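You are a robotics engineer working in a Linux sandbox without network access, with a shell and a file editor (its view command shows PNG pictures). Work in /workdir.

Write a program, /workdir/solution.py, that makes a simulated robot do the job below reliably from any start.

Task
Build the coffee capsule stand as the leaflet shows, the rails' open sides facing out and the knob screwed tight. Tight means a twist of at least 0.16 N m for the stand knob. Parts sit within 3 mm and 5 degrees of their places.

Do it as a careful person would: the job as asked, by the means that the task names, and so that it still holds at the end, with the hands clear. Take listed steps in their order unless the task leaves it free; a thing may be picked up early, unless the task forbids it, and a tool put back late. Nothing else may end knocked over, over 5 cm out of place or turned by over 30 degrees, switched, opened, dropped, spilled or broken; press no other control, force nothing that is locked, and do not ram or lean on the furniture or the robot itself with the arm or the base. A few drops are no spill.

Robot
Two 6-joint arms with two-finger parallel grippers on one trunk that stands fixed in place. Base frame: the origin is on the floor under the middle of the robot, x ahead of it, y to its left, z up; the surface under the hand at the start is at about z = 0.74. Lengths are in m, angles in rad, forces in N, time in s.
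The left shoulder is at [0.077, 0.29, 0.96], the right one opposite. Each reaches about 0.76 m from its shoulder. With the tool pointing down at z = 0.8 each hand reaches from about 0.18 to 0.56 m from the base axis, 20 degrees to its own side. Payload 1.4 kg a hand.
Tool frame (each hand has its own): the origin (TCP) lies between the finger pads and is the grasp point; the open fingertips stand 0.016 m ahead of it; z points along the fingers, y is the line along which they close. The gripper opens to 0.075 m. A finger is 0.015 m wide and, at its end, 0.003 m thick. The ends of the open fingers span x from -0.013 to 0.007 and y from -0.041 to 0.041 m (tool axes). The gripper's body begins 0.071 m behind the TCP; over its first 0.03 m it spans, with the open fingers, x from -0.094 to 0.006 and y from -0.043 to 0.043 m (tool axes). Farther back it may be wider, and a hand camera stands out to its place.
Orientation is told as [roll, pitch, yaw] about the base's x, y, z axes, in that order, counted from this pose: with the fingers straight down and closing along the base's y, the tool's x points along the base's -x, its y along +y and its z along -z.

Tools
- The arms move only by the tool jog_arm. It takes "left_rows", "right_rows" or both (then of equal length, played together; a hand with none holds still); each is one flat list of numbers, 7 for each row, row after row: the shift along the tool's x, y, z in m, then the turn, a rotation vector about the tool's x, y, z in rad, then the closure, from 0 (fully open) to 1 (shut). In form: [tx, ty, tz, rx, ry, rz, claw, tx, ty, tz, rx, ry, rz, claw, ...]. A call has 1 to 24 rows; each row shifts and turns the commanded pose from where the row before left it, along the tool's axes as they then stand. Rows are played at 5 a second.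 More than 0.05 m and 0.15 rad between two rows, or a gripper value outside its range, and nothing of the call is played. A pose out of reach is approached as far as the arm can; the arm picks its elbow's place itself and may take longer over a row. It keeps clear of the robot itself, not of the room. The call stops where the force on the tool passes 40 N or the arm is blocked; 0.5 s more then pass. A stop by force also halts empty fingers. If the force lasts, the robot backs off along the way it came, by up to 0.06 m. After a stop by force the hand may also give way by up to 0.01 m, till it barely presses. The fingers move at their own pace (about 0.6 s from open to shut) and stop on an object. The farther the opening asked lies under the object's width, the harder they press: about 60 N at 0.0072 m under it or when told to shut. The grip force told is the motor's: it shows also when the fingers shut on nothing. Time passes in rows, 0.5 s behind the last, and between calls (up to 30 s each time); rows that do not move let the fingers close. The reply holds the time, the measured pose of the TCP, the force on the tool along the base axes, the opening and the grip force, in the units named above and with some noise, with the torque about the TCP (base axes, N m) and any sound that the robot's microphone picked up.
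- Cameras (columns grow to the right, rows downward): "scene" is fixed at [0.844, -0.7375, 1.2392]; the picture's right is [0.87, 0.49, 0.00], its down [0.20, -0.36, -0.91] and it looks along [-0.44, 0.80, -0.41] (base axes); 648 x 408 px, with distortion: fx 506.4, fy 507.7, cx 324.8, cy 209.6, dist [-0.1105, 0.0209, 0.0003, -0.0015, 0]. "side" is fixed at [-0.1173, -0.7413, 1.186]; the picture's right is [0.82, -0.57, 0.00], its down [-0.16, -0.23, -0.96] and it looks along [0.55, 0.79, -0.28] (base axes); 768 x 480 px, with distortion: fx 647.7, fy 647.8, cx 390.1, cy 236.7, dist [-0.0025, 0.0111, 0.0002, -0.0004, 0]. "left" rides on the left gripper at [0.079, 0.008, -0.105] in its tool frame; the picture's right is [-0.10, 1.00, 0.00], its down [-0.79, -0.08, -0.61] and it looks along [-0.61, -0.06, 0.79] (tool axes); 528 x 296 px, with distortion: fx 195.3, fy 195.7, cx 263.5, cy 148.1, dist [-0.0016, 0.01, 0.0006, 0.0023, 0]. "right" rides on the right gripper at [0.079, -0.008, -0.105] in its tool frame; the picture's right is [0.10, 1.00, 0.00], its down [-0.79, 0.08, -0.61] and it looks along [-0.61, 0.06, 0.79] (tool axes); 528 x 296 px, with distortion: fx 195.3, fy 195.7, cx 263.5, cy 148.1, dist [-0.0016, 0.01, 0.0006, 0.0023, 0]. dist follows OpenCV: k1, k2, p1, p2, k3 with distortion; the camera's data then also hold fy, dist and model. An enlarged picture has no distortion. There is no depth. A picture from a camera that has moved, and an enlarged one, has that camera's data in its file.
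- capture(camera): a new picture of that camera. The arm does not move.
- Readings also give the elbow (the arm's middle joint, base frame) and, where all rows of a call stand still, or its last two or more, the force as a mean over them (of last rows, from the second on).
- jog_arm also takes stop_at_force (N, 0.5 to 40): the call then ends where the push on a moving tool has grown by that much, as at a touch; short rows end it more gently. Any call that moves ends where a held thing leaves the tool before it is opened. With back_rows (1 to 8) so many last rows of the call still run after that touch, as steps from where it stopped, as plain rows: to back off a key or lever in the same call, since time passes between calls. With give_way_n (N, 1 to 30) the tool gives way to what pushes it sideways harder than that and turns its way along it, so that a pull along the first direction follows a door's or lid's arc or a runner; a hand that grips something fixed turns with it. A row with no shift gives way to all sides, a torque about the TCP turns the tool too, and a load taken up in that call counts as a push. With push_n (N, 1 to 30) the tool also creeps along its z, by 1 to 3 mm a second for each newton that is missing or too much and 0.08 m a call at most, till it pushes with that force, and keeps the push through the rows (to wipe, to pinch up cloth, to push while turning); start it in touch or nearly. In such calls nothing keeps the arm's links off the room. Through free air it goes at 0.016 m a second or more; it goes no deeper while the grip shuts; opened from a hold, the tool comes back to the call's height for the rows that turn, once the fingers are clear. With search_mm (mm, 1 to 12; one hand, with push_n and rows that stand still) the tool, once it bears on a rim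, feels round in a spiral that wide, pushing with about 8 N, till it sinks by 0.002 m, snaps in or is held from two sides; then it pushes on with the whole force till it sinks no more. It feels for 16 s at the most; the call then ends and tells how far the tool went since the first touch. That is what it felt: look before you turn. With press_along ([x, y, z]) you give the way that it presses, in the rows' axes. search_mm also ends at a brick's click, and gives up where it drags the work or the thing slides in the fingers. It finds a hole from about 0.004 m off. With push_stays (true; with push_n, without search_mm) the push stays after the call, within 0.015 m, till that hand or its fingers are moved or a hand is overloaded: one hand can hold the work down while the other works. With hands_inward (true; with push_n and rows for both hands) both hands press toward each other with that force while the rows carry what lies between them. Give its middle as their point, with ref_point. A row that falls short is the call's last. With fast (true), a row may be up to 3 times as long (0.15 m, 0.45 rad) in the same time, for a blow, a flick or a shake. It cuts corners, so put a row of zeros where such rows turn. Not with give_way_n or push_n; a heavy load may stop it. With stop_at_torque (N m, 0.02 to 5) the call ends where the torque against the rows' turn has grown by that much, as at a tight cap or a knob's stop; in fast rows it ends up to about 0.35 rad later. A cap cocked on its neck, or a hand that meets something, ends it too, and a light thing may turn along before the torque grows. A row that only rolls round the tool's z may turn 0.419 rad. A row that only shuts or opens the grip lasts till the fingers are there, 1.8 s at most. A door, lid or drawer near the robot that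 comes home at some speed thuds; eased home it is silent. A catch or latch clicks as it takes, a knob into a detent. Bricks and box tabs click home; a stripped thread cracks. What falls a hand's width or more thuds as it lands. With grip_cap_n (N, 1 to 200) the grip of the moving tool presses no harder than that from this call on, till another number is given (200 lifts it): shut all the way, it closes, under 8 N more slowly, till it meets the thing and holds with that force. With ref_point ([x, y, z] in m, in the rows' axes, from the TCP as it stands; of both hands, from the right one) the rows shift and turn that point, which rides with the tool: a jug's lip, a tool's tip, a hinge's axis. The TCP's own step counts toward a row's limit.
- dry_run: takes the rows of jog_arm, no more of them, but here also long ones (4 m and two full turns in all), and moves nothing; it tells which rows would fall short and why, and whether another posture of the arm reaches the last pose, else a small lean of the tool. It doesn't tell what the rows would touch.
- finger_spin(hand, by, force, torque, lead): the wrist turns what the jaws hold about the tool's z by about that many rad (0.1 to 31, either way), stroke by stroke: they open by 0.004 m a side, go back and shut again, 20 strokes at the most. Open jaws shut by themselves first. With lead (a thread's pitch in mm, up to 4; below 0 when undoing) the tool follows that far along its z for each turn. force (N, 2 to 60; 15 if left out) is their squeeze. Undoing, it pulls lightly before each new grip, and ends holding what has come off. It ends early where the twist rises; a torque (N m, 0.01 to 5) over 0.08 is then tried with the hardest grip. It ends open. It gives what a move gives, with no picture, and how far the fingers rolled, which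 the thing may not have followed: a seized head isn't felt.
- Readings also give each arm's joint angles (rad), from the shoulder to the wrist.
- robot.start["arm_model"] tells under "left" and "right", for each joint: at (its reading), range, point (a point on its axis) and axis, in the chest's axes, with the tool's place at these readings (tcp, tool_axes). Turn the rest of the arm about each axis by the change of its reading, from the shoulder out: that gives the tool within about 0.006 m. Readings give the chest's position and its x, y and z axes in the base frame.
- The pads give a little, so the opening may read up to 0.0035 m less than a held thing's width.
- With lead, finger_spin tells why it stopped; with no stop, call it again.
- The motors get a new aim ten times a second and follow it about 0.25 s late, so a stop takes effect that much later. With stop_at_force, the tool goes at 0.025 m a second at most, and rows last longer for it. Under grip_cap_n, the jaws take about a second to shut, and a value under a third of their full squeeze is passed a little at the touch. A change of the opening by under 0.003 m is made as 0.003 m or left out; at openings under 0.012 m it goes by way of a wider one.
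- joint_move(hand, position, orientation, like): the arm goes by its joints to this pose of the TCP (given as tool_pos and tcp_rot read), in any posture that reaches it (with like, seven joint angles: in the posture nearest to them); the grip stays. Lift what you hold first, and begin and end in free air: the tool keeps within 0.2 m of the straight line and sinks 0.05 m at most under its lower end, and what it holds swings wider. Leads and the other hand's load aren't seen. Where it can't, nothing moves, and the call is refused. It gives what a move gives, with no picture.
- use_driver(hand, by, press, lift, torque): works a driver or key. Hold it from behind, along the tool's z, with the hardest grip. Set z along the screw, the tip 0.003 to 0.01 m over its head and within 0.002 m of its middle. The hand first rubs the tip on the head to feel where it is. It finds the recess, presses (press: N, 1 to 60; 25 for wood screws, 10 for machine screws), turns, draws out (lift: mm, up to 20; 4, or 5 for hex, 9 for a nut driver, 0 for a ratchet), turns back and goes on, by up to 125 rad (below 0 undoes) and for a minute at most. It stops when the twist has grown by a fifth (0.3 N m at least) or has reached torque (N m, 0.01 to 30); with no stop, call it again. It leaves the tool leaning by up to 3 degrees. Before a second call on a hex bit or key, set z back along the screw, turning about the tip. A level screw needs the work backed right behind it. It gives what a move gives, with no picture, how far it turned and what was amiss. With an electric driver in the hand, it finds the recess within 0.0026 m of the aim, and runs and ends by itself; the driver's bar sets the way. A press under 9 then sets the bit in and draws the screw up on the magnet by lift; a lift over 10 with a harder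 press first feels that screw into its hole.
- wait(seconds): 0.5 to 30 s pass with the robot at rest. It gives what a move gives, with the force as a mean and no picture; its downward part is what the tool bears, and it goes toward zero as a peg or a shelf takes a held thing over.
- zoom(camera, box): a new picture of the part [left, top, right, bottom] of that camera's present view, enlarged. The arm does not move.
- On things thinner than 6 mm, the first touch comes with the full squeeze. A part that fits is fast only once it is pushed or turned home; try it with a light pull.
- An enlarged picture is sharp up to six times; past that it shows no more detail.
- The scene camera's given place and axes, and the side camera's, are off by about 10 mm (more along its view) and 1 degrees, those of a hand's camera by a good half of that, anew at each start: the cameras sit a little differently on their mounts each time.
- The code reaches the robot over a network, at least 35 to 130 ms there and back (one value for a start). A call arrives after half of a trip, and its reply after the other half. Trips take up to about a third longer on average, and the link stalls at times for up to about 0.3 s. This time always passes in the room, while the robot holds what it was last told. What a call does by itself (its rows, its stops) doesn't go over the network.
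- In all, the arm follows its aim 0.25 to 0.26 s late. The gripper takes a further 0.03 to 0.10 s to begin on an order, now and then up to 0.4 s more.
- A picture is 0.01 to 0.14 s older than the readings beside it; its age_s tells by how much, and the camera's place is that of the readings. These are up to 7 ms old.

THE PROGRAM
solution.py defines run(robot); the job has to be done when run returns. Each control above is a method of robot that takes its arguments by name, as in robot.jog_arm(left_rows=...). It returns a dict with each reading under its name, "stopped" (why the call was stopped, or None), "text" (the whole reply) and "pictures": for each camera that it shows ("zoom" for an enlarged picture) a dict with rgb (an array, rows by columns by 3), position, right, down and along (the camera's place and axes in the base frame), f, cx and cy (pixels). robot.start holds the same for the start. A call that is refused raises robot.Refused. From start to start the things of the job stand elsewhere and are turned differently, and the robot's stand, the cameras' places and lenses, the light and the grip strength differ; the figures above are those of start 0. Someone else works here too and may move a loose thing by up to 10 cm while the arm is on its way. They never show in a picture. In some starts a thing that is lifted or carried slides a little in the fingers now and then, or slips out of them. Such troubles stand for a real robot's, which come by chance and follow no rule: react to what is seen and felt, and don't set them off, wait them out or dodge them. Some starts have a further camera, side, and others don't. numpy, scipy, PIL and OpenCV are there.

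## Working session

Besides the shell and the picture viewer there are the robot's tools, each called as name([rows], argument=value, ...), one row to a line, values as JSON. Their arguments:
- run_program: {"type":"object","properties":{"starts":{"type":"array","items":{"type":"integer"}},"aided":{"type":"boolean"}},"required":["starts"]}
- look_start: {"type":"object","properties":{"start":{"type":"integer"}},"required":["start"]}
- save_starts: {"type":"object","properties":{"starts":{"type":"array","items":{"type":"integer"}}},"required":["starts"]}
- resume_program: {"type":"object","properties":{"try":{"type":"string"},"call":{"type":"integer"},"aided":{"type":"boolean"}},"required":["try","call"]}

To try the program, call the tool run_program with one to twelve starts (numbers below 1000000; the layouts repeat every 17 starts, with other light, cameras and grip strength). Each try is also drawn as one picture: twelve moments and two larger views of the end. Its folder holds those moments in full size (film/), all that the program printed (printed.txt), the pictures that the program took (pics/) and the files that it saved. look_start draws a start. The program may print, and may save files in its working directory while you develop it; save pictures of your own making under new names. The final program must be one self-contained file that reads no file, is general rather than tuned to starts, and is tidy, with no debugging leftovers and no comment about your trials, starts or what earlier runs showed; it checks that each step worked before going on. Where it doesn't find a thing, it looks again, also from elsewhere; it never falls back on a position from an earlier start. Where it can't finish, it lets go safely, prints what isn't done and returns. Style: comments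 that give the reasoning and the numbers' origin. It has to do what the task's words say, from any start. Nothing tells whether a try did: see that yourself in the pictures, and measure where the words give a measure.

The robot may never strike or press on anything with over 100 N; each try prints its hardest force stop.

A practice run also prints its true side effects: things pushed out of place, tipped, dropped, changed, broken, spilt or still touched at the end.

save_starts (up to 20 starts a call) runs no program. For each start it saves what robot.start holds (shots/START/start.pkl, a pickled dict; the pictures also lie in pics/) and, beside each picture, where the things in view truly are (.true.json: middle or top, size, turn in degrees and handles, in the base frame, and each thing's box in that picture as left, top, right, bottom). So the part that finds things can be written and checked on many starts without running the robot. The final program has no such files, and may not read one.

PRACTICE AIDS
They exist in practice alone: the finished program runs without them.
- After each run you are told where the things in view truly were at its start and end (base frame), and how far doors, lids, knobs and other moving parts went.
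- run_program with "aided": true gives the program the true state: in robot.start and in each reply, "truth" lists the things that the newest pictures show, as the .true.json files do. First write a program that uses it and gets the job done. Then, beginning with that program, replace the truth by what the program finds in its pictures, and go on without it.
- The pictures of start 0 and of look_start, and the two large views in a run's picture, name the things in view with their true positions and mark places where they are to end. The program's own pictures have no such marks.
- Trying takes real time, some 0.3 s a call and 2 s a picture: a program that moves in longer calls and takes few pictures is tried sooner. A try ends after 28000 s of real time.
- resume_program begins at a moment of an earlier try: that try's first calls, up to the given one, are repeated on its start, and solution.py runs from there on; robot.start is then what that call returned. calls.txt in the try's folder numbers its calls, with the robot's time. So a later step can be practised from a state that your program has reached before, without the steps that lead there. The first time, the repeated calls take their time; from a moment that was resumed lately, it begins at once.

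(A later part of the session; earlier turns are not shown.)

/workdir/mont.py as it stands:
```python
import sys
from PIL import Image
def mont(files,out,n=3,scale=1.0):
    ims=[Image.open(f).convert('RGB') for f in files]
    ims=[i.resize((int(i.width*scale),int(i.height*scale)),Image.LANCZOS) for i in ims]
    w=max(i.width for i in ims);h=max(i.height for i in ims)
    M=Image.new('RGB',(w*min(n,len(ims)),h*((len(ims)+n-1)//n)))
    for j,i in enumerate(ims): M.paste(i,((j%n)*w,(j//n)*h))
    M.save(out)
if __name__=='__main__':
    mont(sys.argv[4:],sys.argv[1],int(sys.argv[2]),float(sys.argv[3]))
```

View /workdir/v/a.png

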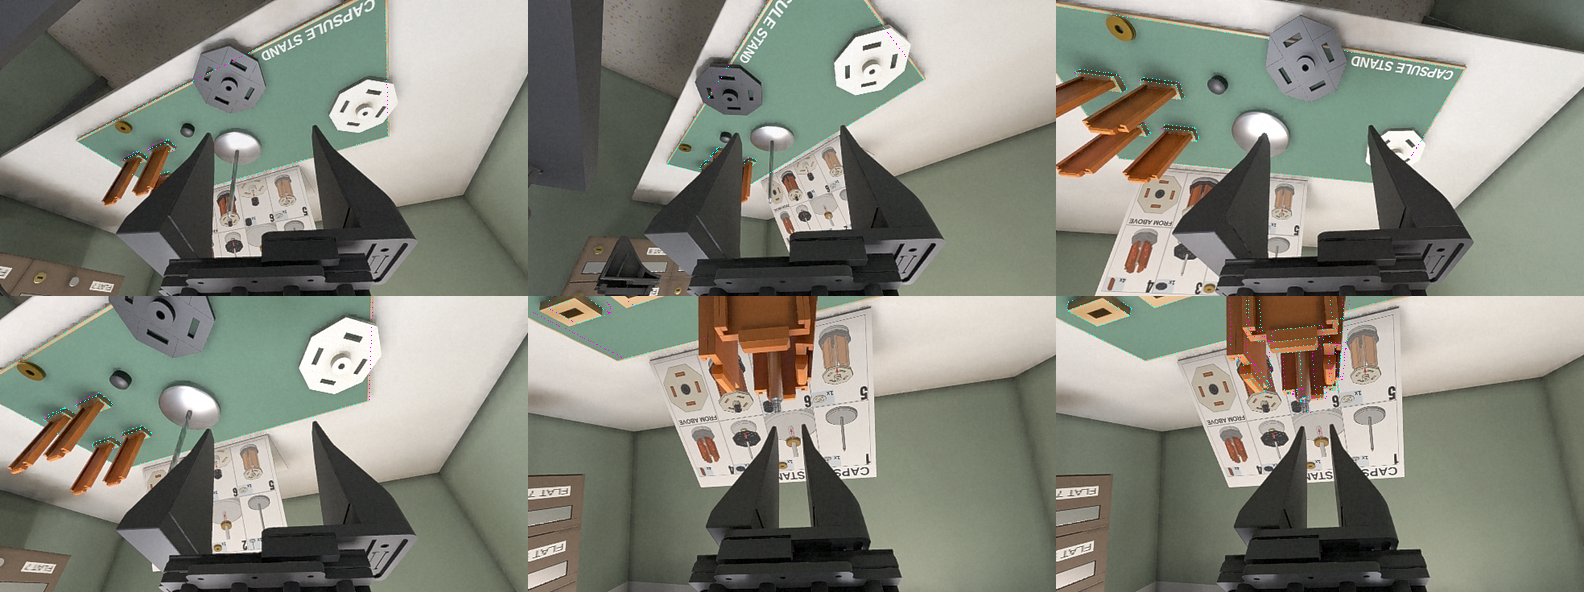

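```bash
cd /workdir; ./lg 022_start53 120 | awk -F'[][]' '($2+0>=30 && $2+0<=70) || $2+0>=392' | grep -v "lower\|sits rail True \[.\{0,2\}[01]\.. -\?[01]\.\|grasp" | uniq; ./lg 022_start61 120 | awk -F'[][]' '$2+0>=438 && $2+0<=500' | grep -v sits
```

```text
[41] search cream disc [517.6 290.3 752.3] tilt 0.3 yaw 55 (11s)
[43] search knob [409.6 -71.4 752. ] tilt 0.2 yaw 1 
[45] search bearing [ 342.6 -198.2 752.1] tilt 0.4 yaw -0 
[45] plan bearing right lean 40 z 10 from 45 to seat 39 
[55] inspect stand 
[64] search bearing [ 390.2 -259.6 752.2] tilt 0.7 yaw 0 (5s)
[64] plan bearing right lean 45 z 10 from -30 to seat 24 
[407] search rail [510.6 111.9 777.6] tilt 71.2 yaw 87 (85s)
[422] search rail [394.5 28. 779.8] tilt 70.3 yaw 166 (50s)
[431] search cream disc [515.8 293.6 752.1] tilt 0.1 yaw 55 (6s)
[431] plan rail NONE 
[451] landing [-90. 150. 7.5] tilt 90 in hand 95 
[465] put_aside . 
[489] search rail [410.6 155.2 760. ] tilt 89.6 yaw 50 (136s)
[489] plan rail NONE 
[510] landing [-150. -120. 67.6] tilt 0 in hand -55 
[513] in hand lean -55 pad [-3.4 0. 21.5] met 0.92
[525] in hand lean -28 pad [-2.4 0. 18. ] met 0.86
[537] in hand lean -4 pad [-0.9 -0. 15.2] met 0.92
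[551] in hand lean 18 pad [-1.8 -0.2 12.2] met 0.95
[563] in hand lean 31 pad [-0.7 -0.2 10.7] met 0.98
[563] swivel lean 31 pad [-0.7 -0.2 10.7] (3s)
[592] put_aside . (5s)
[595] search rail [ 431.9 -271.7 819.6] tilt 0.2 yaw 1 (46s)
[595] plan rail right lean 40 z 22 from 1 to slot -8 
[643] turn_carousel -4 r lead [ 0.7 -0.1 -2.2] gap 51.7 
[653] sits rail True [-9. 1.9 -0.7 -1.8 -8.8 0.1]
[653] inspect rail [471.8 4.5 845.6] tilt 0.3 yaw -10 
[653] plan rail NONE 
[666] landing [-150. 0. 67.6] tilt 0 in hand -35 
[669] in hand lean -35 pad [ 1.2 0. 35.2] met 0.94
[681] in hand lean -12 pad [ 2.7 0. 33.2] met 0.92
[693] in hand lean 12 pad [ 3.4 -0.1 31.1] met 0.94
[705] in hand lean 30 pad [ 5.2 -0. 30. ] met 0.95
[705] swivel lean 30 pad [ 5.2 -0. 30. ] (2s)
[732] put_aside . (5s)
[732] plan rail NONE 
[732] plan rail left lean 45 z 22 from -10 to rail -10 
[749] turn_carousel -70 l lead [-0.3 0.2 -1.4] gap 51.7 
[759] sits rail True [-1.5 8.5 -0.7 -9.2 -1.1 -0.8]
[759] inspect rail [502.5 37. 845.4] tilt 0.5 yaw -79 
[759] plan rail NONE 
[759] plan rail left lean 45 z 22 from 11 to rail 11 
[776] turn_carousel -70 l lead [-0.5 1.6 -1.8] gap 51.7 
[786] sits rail True [ 8.8 4.4 -0.4 -4.9 7.7 0.2]
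[786] inspect rail [488.7 31.2 845.3] tilt 0.1 yaw -58 
[786] plan rail NONE 
[786] plan rail left lean 45 z 22 from -58 to rail -58 
[803] turn_carousel -45 l lead [ 0.8 0.4 -0.8] gap 51.7 
[812] TROUBLE the rail is not in its seat inspect<bring_slot_round<make_reachable<mount<advance<build
[816] inspect stand 
[848] search rail [591.3 6.3 819.7] tilt 0.7 yaw -119 (219s)
[897] search rail [545.7 17.9 849.7] tilt 1.5 yaw -156 (447s)
[955] search rail [ 441.5 -271.1 819.3] tilt 7.7 yaw 1 (235s)
[1047] search rail [444.4 83.9 777. ] tilt 72.7 yaw 121 (252s)
[1047] plan rail NONE 
[1064] landing [-90. 150. 7.5] tilt 90 in hand 105 
[1078] put_aside . 
[1100] search rail [418.2 152.3 759.8] tilt 90.2 yaw 60 (169s)
[1100] plan rail right lean 40 z 22 from 1 to slot 69 
[1158] turn_carousel -93 r lead [ 1.1 -0.3 -0.4] gap 51.7 
[1168] inspect rail [471.5 4.2 845.5] tilt 0.3 yaw -11 
[1168] plan rail NONE 
[1187] landing [-150. 30. 67.6] tilt 0 in hand -35 
[1190] in hand lean -35 pad [ 1. 0.1 46.9] met 0.93
[1202] in hand lean -11 pad [ 2.7 0. 43.2] met 0.93
[1214] in hand lean 13 pad [ 3.5 -0.1 39.7] met 0.95
[1228] in hand lean 32 pad [ 5.3 -0. 38.2] met 0.97
[1228] swivel lean 32 pad [ 5.3 -0. 38.2] (2s)
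[1258] put_aside . (5s)
[1258] plan rail right lean 40 z 22 from -1 to slot 79 
[438] inspect cream disc [404.3 43.5 902.8] tilt 0.1 yaw 1 
[438] plan knob right lean 45 z 12 from 63 to seat 30 
[455] grasp r lead [-0.3 -1.5 -1.8] gap 26.9 off [ 0.9 -0.4 -0. -0.5 -0.5 -0.3] 
[458] TROUBLE no clear way for the right arm route<travel<carry<mount<advance<build
[461] landing [-150. 150. 0.3] tilt 1 in hand 45 
[471] lower 3.2 r lead [ -1.4 -3.8 -12.1] gap 26.9 
[474] put_aside . 
[481] inspect stand 
[491] search knob [258.7 195.5 752. ] tilt 0.2 yaw 0 (7s)
[491] plan knob right lean 40 z 12 from 90 to seat 30 
```

```bash
cd /workdir; ./rng 022_start53 787 817 130 | grep -v try; cd runs/022_start53/d; ls | awk '$0>="0787" && $0<="0900"' | tr '\n' ' '; python3 - <<'E'
import cv2,glob,numpy as np
F=[f for f in sorted(glob.glob('*.png')) if '0790'<=f<='0899' and 'c' not in f]
I=[cv2.imread(f)[:,:528] for f in F][:12]; I+=[I[0]*0]*(12-len(I))
cv2.imwrite('/workdir/v/a.png',cv2.resize(np.vstack([np.hstack(I[k:k+4]) for k in (0,4,8)]),None,fx=.9,fy=.9))
E
```

```text
 [789] look l 1.5/0.6 board:100
 [793] look l 1.7/0.4 rail:94(1.1/0.5)
 [796] look l 0.7/0.1 rail:98(0.5/0.8)
[801] grasp l lead [5.9 -6.9 10.2] gap 51.7 off [0.5 1. 0.5 0.1 -0.1 -0.1] 
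[803] turn_carousel -45 l lead [0.8 0.4 -0.8] gap 51.7 
 [810] look l 0.6/0.1 board:98 foot:47(0.1/0.0) black:68(0.4/8.3) rail:42 rail:24 rail:39
 [810] look l 0.0/0.0 board:98 foot:48(0.0/0.0) black:66(0.3/0.0) rail:42 rail:29 rail:41
 [810] look l 0.2/0.0 board:98 foot:48(0.0/0.0) black:67(0.1/0.1) rail:41 rail:22 rail:40
 [812] look l 0.2/0.0 board:98 foot:67(0.3/0.0) black:76(0.0/0.3) rail:48(7.5/6.9) rail:20(5.1/4.7) rail:45(3.7/8.8)
 [812] look l 0.1/0.0 board:96 foot:69(0.1/0.0) black:76(0.0/0.8) rail:52(2.2/2.5) rail:34(16.4/16.0) rail:45(4.6/4.1)
 [812] look l 0.1/0.0 board:99 foot:67(0.2/0.0) black:79(0.0/1.2) rail:50(1.3/2.3) rail:6(23.9/22.9) rail:46(5.5/1.8)
[812] TROUBLE the rail is not in its seat inspect<bring_slot_round<make_reachable<mount<advance<build
 [816] look l 0.2/0.1 board:81 foot:67(0.4/0.0) black:60(0.3/0.4)
 [816] look l 0.0/0.0 board:80 foot:66(0.0/0.0) black:59(0.1/0.0)
 [816] look l 0.0/0.0 board:81 foot:65(0.0/0.0) black:59(0.0/0.0)
[816] inspect stand 
0789.png 0793.png 0796.png 0810.png 0812.png 0816.png 0823c65.png 0823c69.png 0824c65.png 0824c66.png 0824c67.png 0824c68.png 0824c72.png 0824c73.png 0826c66.png 0826c68.png 0826c70.png 0826c71.png 0828.png 0837c73.png 0840.png 0847c68.png 0847c69.png 0847c70.png 0847c71.png 0848c67.png 0848c68.png 0848c73.png 0848c74.png 0848c75.png 0848c84.png 0850c66.png 0850c67.png 0850c69.png 0850c70.png 0850c73.png 0850c76.png 0850c78.png 0851c66.png 0851c69.png 0851c71.png 0853c65.png 0853c67.png 0853c70.png 0857.png 0864.png 0866c67.png 0866c68.png 0868c66.png 0868c69.png 0871.png 0875c77.png 0875c85.png 0879.png 0887.png 0889c65.png 0895.png 0897c66.png 0897c68.png 0897c69.png 0897c70.png 0897c72.png 0897c74.png 0897c82.png 0897c83.png 0897c84.png 0897c85.png 
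```

View /workdir/v/a.png

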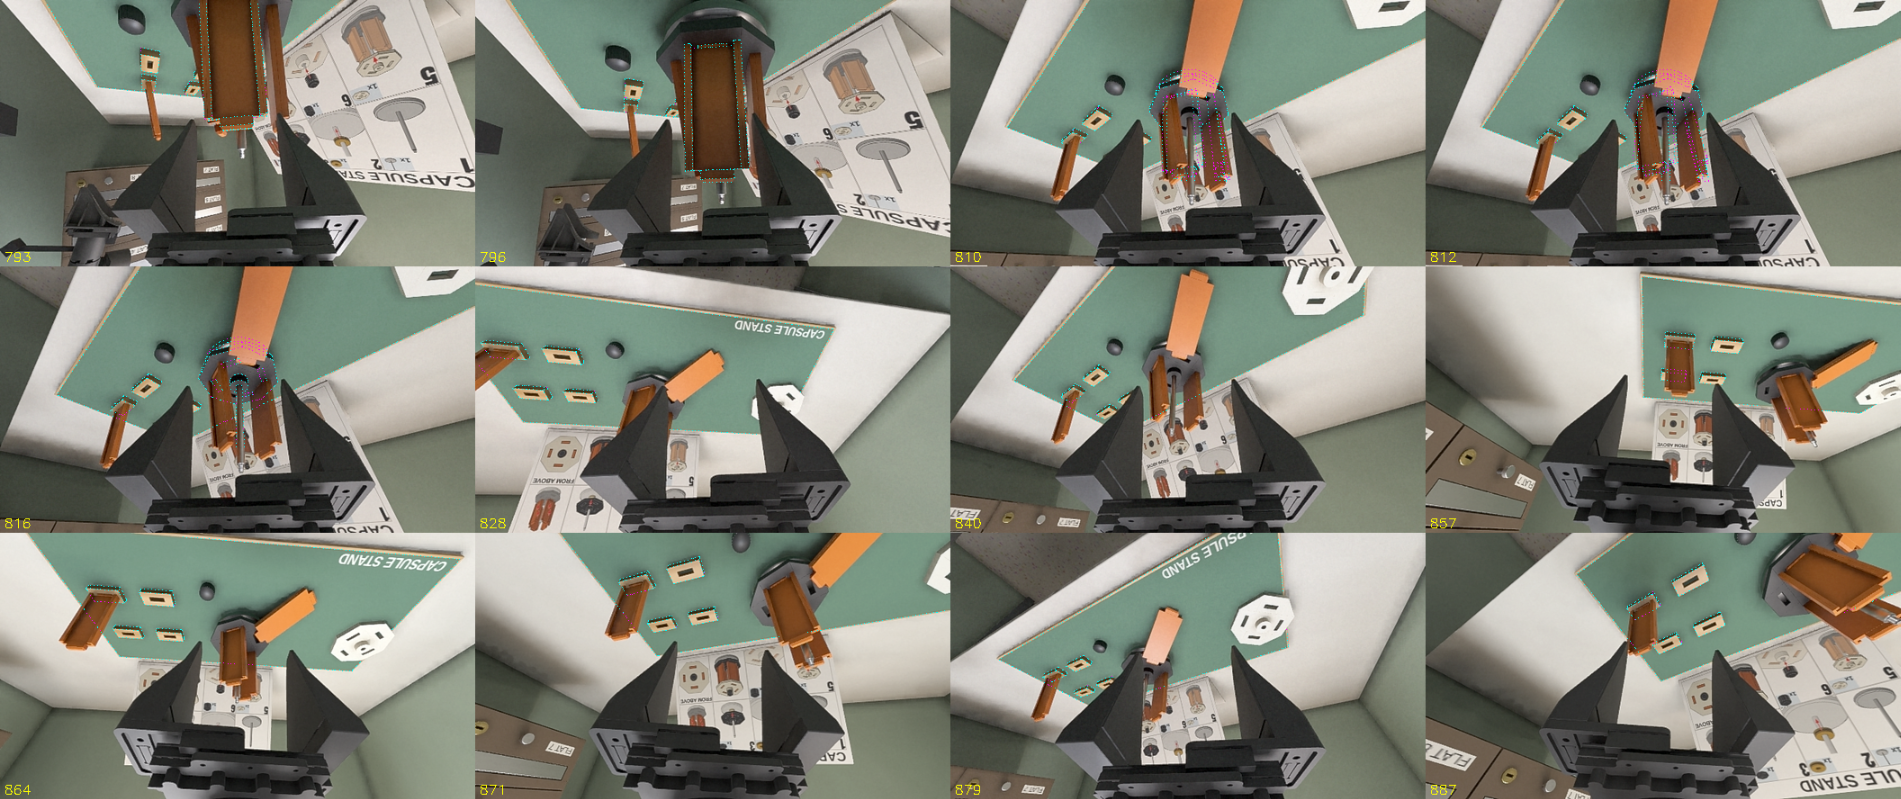

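resume_program(try="022_start53", call=801)

```text
start 53: the program ran to its end; ended at 1087 s after 5 calls; force stops 1, the hardest at 230 N; side effects: cs rail1 is still touched; picture: runs/024_start53/film.png
truly, at the start (base frame, m): thrust bearing middle [0.34, -0.196, 0.756], turned 88.0 degrees; black stand disc middle [0.351, 0.08, 0.764], turned 125.0 degrees; capsule rail middle [0.528, -0.17, 0.821], turned -90.0 degrees; capsule rail middle [0.528, -0.27, 0.821], turned -90.0 degrees; capsule rail middle [0.428, -0.17, 0.821], turned -90.0 degrees; capsule rail middle [0.428, -0.27, 0.821], turned -90.0 degrees; cream stand disc middle [0.516, 0.296, 0.764], turned 145.0 degrees; stand knob middle [0.407, -0.069, 0.763], turned 50.0 degrees; green work board middle [0.48, 0.0, 0.752], turned -90.0 degrees; capsule stand foot middle [0.51, 0.0, 0.845], turned -90.0 degrees; letter box door of flat 8 middle [0.342, -0.596, 1.007], turned to 0.0 degrees (shut 0.0, open 88.0); letter flap of flat 8 middle [0.342, -0.596, 1.04], turned to -0.0 degrees (shut 0.0, open 80.0); letter box door of flat 6 middle [0.342, -0.596, 1.132], turned to 0.0 degrees (shut 0.0, open 88.0); letter box lock of flat 7 middle [0.512, -0.61, 0.99], turned to 0.0 degrees (shut 0.0, open 90.0)
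truly, at the end (base frame, m): black stand disc middle [0.511, 0.0, 0.789], turned 122.0 degrees; capsule rail middle [0.438, -0.27, 0.822], turned -90.0 degrees; capsule rail middle [0.489, 0.036, 0.846], turned -149.0 degrees; capsule rail middle [0.484, -0.018, 0.846], turned -58.0 degrees; capsule rail middle [0.546, 0.022, 0.845], turned 123.0 degrees; cream stand disc middle [0.516, 0.296, 0.764], turned 145.0 degrees; stand knob middle [0.407, -0.069, 0.763], turned 50.0 degrees; capsule stand foot middle [0.511, 0.0, 0.845], turned -90.0 degrees; green work board middle [0.48, 0.0, 0.752], turned -90.0 degrees; letter box door of flat 8 middle [0.342, -0.596, 1.007], turned to 0.0 degrees (shut 0.0, open 88.0); letter flap of flat 8 middle [0.342, -0.596, 1.04], turned to -0.0 degrees (shut 0.0, open 80.0); letter box lock of flat 8 middle [0.242, -0.61, 0.99], turned to 0.0 degrees (shut 0.0, open 90.0); letter box door of flat 6 middle [0.342, -0.596, 1.132], turned to 0.0 degrees (shut 0.0, open 88.0); letter box lock of flat 7 middle [0.512, -0.61, 0.99], turned to 0.0 degrees (shut 0.0, open 90.0); capsule stand leaflet middle [0.761, -0.098, 0.873], turned -90.0 degrees; letter box lock of flat 5 middle [0.512, -0.61, 1.115], turned to 0.0 degrees (shut 0.0, open 90.0)
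truly, parts that move: letter box door of flat 8 turns from 0 (shut) to 88 (open) degrees: 0 at the start, 0 to 0 on the way, 0 at the end; letter flap of flat 8 turns from 0 (shut) to 80 (open) degrees: -0 at the start, -0 to -0 on the way, -0 at the end; letter box door of flat 6 turns from 0 (shut) to 88 (open) degrees: 0 at the start, 0 to 0 on the way, 0 at the end; letter box lock of flat 7 turns from 0 (shut) to 90 (open) degrees: 0 at the start, 0 to 0 on the way, 0 at the end; letter box lock of flat 5 turns from 0 (shut) to 90 (open) degrees: 0 at the start, 0 to 0 on the way, 0 at the end; letter box door of flat 7 turns from 0 (shut) to 88 (open) degrees: 0 at the start, 0 to 0 on the way, 0 at the end; letter flap of flat 7 turns from 0 (shut) to 80 (open) degrees: -0 at the start, -0 to -0 on the way, -0 at the end; letter box door of flat 5 turns from 0 (shut) to 88 (open) degrees: 0 at the start, 0 to 0 on the way, 0 at the end
{'left_tool_pos': [0.486, 0.0417, 0.877], 'left_tcp_rot': [-0.028, -0.785, -1.002], 'left_ft_force': [5.4, -2.9, 0.8], 'left_mean force': [-0.94, -0.08, -0.28], 'left_torque': [0.05, 0.13, 0.0], 'left_grip_width': 0.0517, 'left_finger_force': 28.8, 'left_joint angles': [0.445, 0.513, 0.0, 1.737, 0.201, 1.162, -0.421], 'left_elbow': [0.1951, 0.2361, 1.19], "left joints allow a turn about the tool's z of": [1.571, -2.443]}
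```

resume_program(try="022_start53", call=803)

```text
start 53: the program ran to its end; ended at 1090 s after 5 calls; force stops 0; side effects: cs rail1 is still touched; picture: runs/025_start53/film.png
truly, at the start (base frame, m): thrust bearing middle [0.34, -0.196, 0.756], turned 88.0 degrees; black stand disc middle [0.351, 0.08, 0.764], turned 125.0 degrees; capsule rail middle [0.528, -0.17, 0.821], turned -90.0 degrees; capsule rail middle [0.528, -0.27, 0.821], turned -90.0 degrees; capsule rail middle [0.428, -0.17, 0.821], turned -90.0 degrees; capsule rail middle [0.428, -0.27, 0.821], turned -90.0 degrees; cream stand disc middle [0.516, 0.296, 0.764], turned 145.0 degrees; stand knob middle [0.407, -0.069, 0.763], turned 50.0 degrees; green work board middle [0.48, 0.0, 0.752], turned -90.0 degrees; capsule stand foot middle [0.51, 0.0, 0.845], turned -90.0 degrees; letter box door of flat 8 middle [0.342, -0.596, 1.007], turned to 0.0 degrees (shut 0.0, open 88.0); letter flap of flat 8 middle [0.342, -0.596, 1.04], turned to -0.0 degrees (shut 0.0, open 80.0); letter box door of flat 6 middle [0.342, -0.596, 1.132], turned to 0.0 degrees (shut 0.0, open 88.0); letter box lock of flat 7 middle [0.512, -0.61, 0.99], turned to 0.0 degrees (shut 0.0, open 90.0)
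truly, at the end (base frame, m): black stand disc middle [0.511, 0.0, 0.79], turned 77.0 degrees; capsule rail middle [0.438, -0.27, 0.822], turned -90.0 degrees; capsule rail middle [0.521, 0.04, 0.845], turned 166.0 degrees; capsule rail middle [0.48, 0.007, 0.846], turned -103.0 degrees; capsule rail middle [0.552, -0.008, 0.845], turned 78.0 degrees; cream stand disc middle [0.516, 0.296, 0.764], turned 145.0 degrees; stand knob middle [0.407, -0.069, 0.763], turned 50.0 degrees; capsule stand foot middle [0.511, 0.0, 0.845], turned -90.0 degrees; green work board middle [0.48, 0.0, 0.752], turned -90.0 degrees; letter box door of flat 8 middle [0.342, -0.596, 1.007], turned to 0.0 degrees (shut 0.0, open 88.0); letter flap of flat 8 middle [0.342, -0.596, 1.04], turned to -0.0 degrees (shut 0.0, open 80.0); letter box lock of flat 8 middle [0.242, -0.61, 0.99], turned to 0.0 degrees (shut 0.0, open 90.0); letter box door of flat 6 middle [0.342, -0.596, 1.132], turned to 0.0 degrees (shut 0.0, open 88.0); letter flap of flat 6 middle [0.342, -0.596, 1.165], turned to -0.0 degrees (shut 0.0, open 80.0); capsule stand leaflet middle [0.761, -0.098, 0.873], turned -90.0 degrees; letter box lock of flat 7 middle [0.512, -0.61, 0.99], turned to 0.0 degrees (shut 0.0, open 90.0)
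truly, parts that move: letter box door of flat 8 turns from 0 (shut) to 88 (open) degrees: 0 at the start, 0 to 0 on the way, 0 at the end; letter flap of flat 8 turns from 0 (shut) to 80 (open) degrees: -0 at the start, -0 to -0 on the way, -0 at the end; letter box door of flat 6 turns from 0 (shut) to 88 (open) degrees: 0 at the start, 0 to 0 on the way, 0 at the end; letter box lock of flat 7 turns from 0 (shut) to 90 (open) degrees: 0 at the start, 0 to 0 on the way, 0 at the end; letter box lock of flat 8 turns from 0 (shut) to 90 (open) degrees: 0 at the start, 0 to 0 on the way, 0 at the end; letter flap of flat 6 turns from 0 (shut) to 80 (open) degrees: -0 at the start, -0 to -0 on the way, -0 at the end
{'left_tool_pos': [0.5221, 0.0481, 0.8762], 'left_tcp_rot': [-0.014, -0.773, -1.8], 'left_ft_force': [-5.5, 0.2, 1.6], 'left_torque': [-0.12, -0.14, 0.0], 'left_grip_width': 0.0517, 'left_finger_force': 29.1, 'left_joint angles': [0.339, 1.094, 0.0, 0.644, 1.316, 0.801, -1.431], 'left_elbow': [0.3001, 0.2159, 1.081], "left joints allow a turn about the tool's z of": [0.524, -0.175]}
```

```bash
cd /workdir; python3 mont.py v/a.png 1 1 runs/024_start53/look.png runs/025_start53/look.png
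```

```text
(no output)
```

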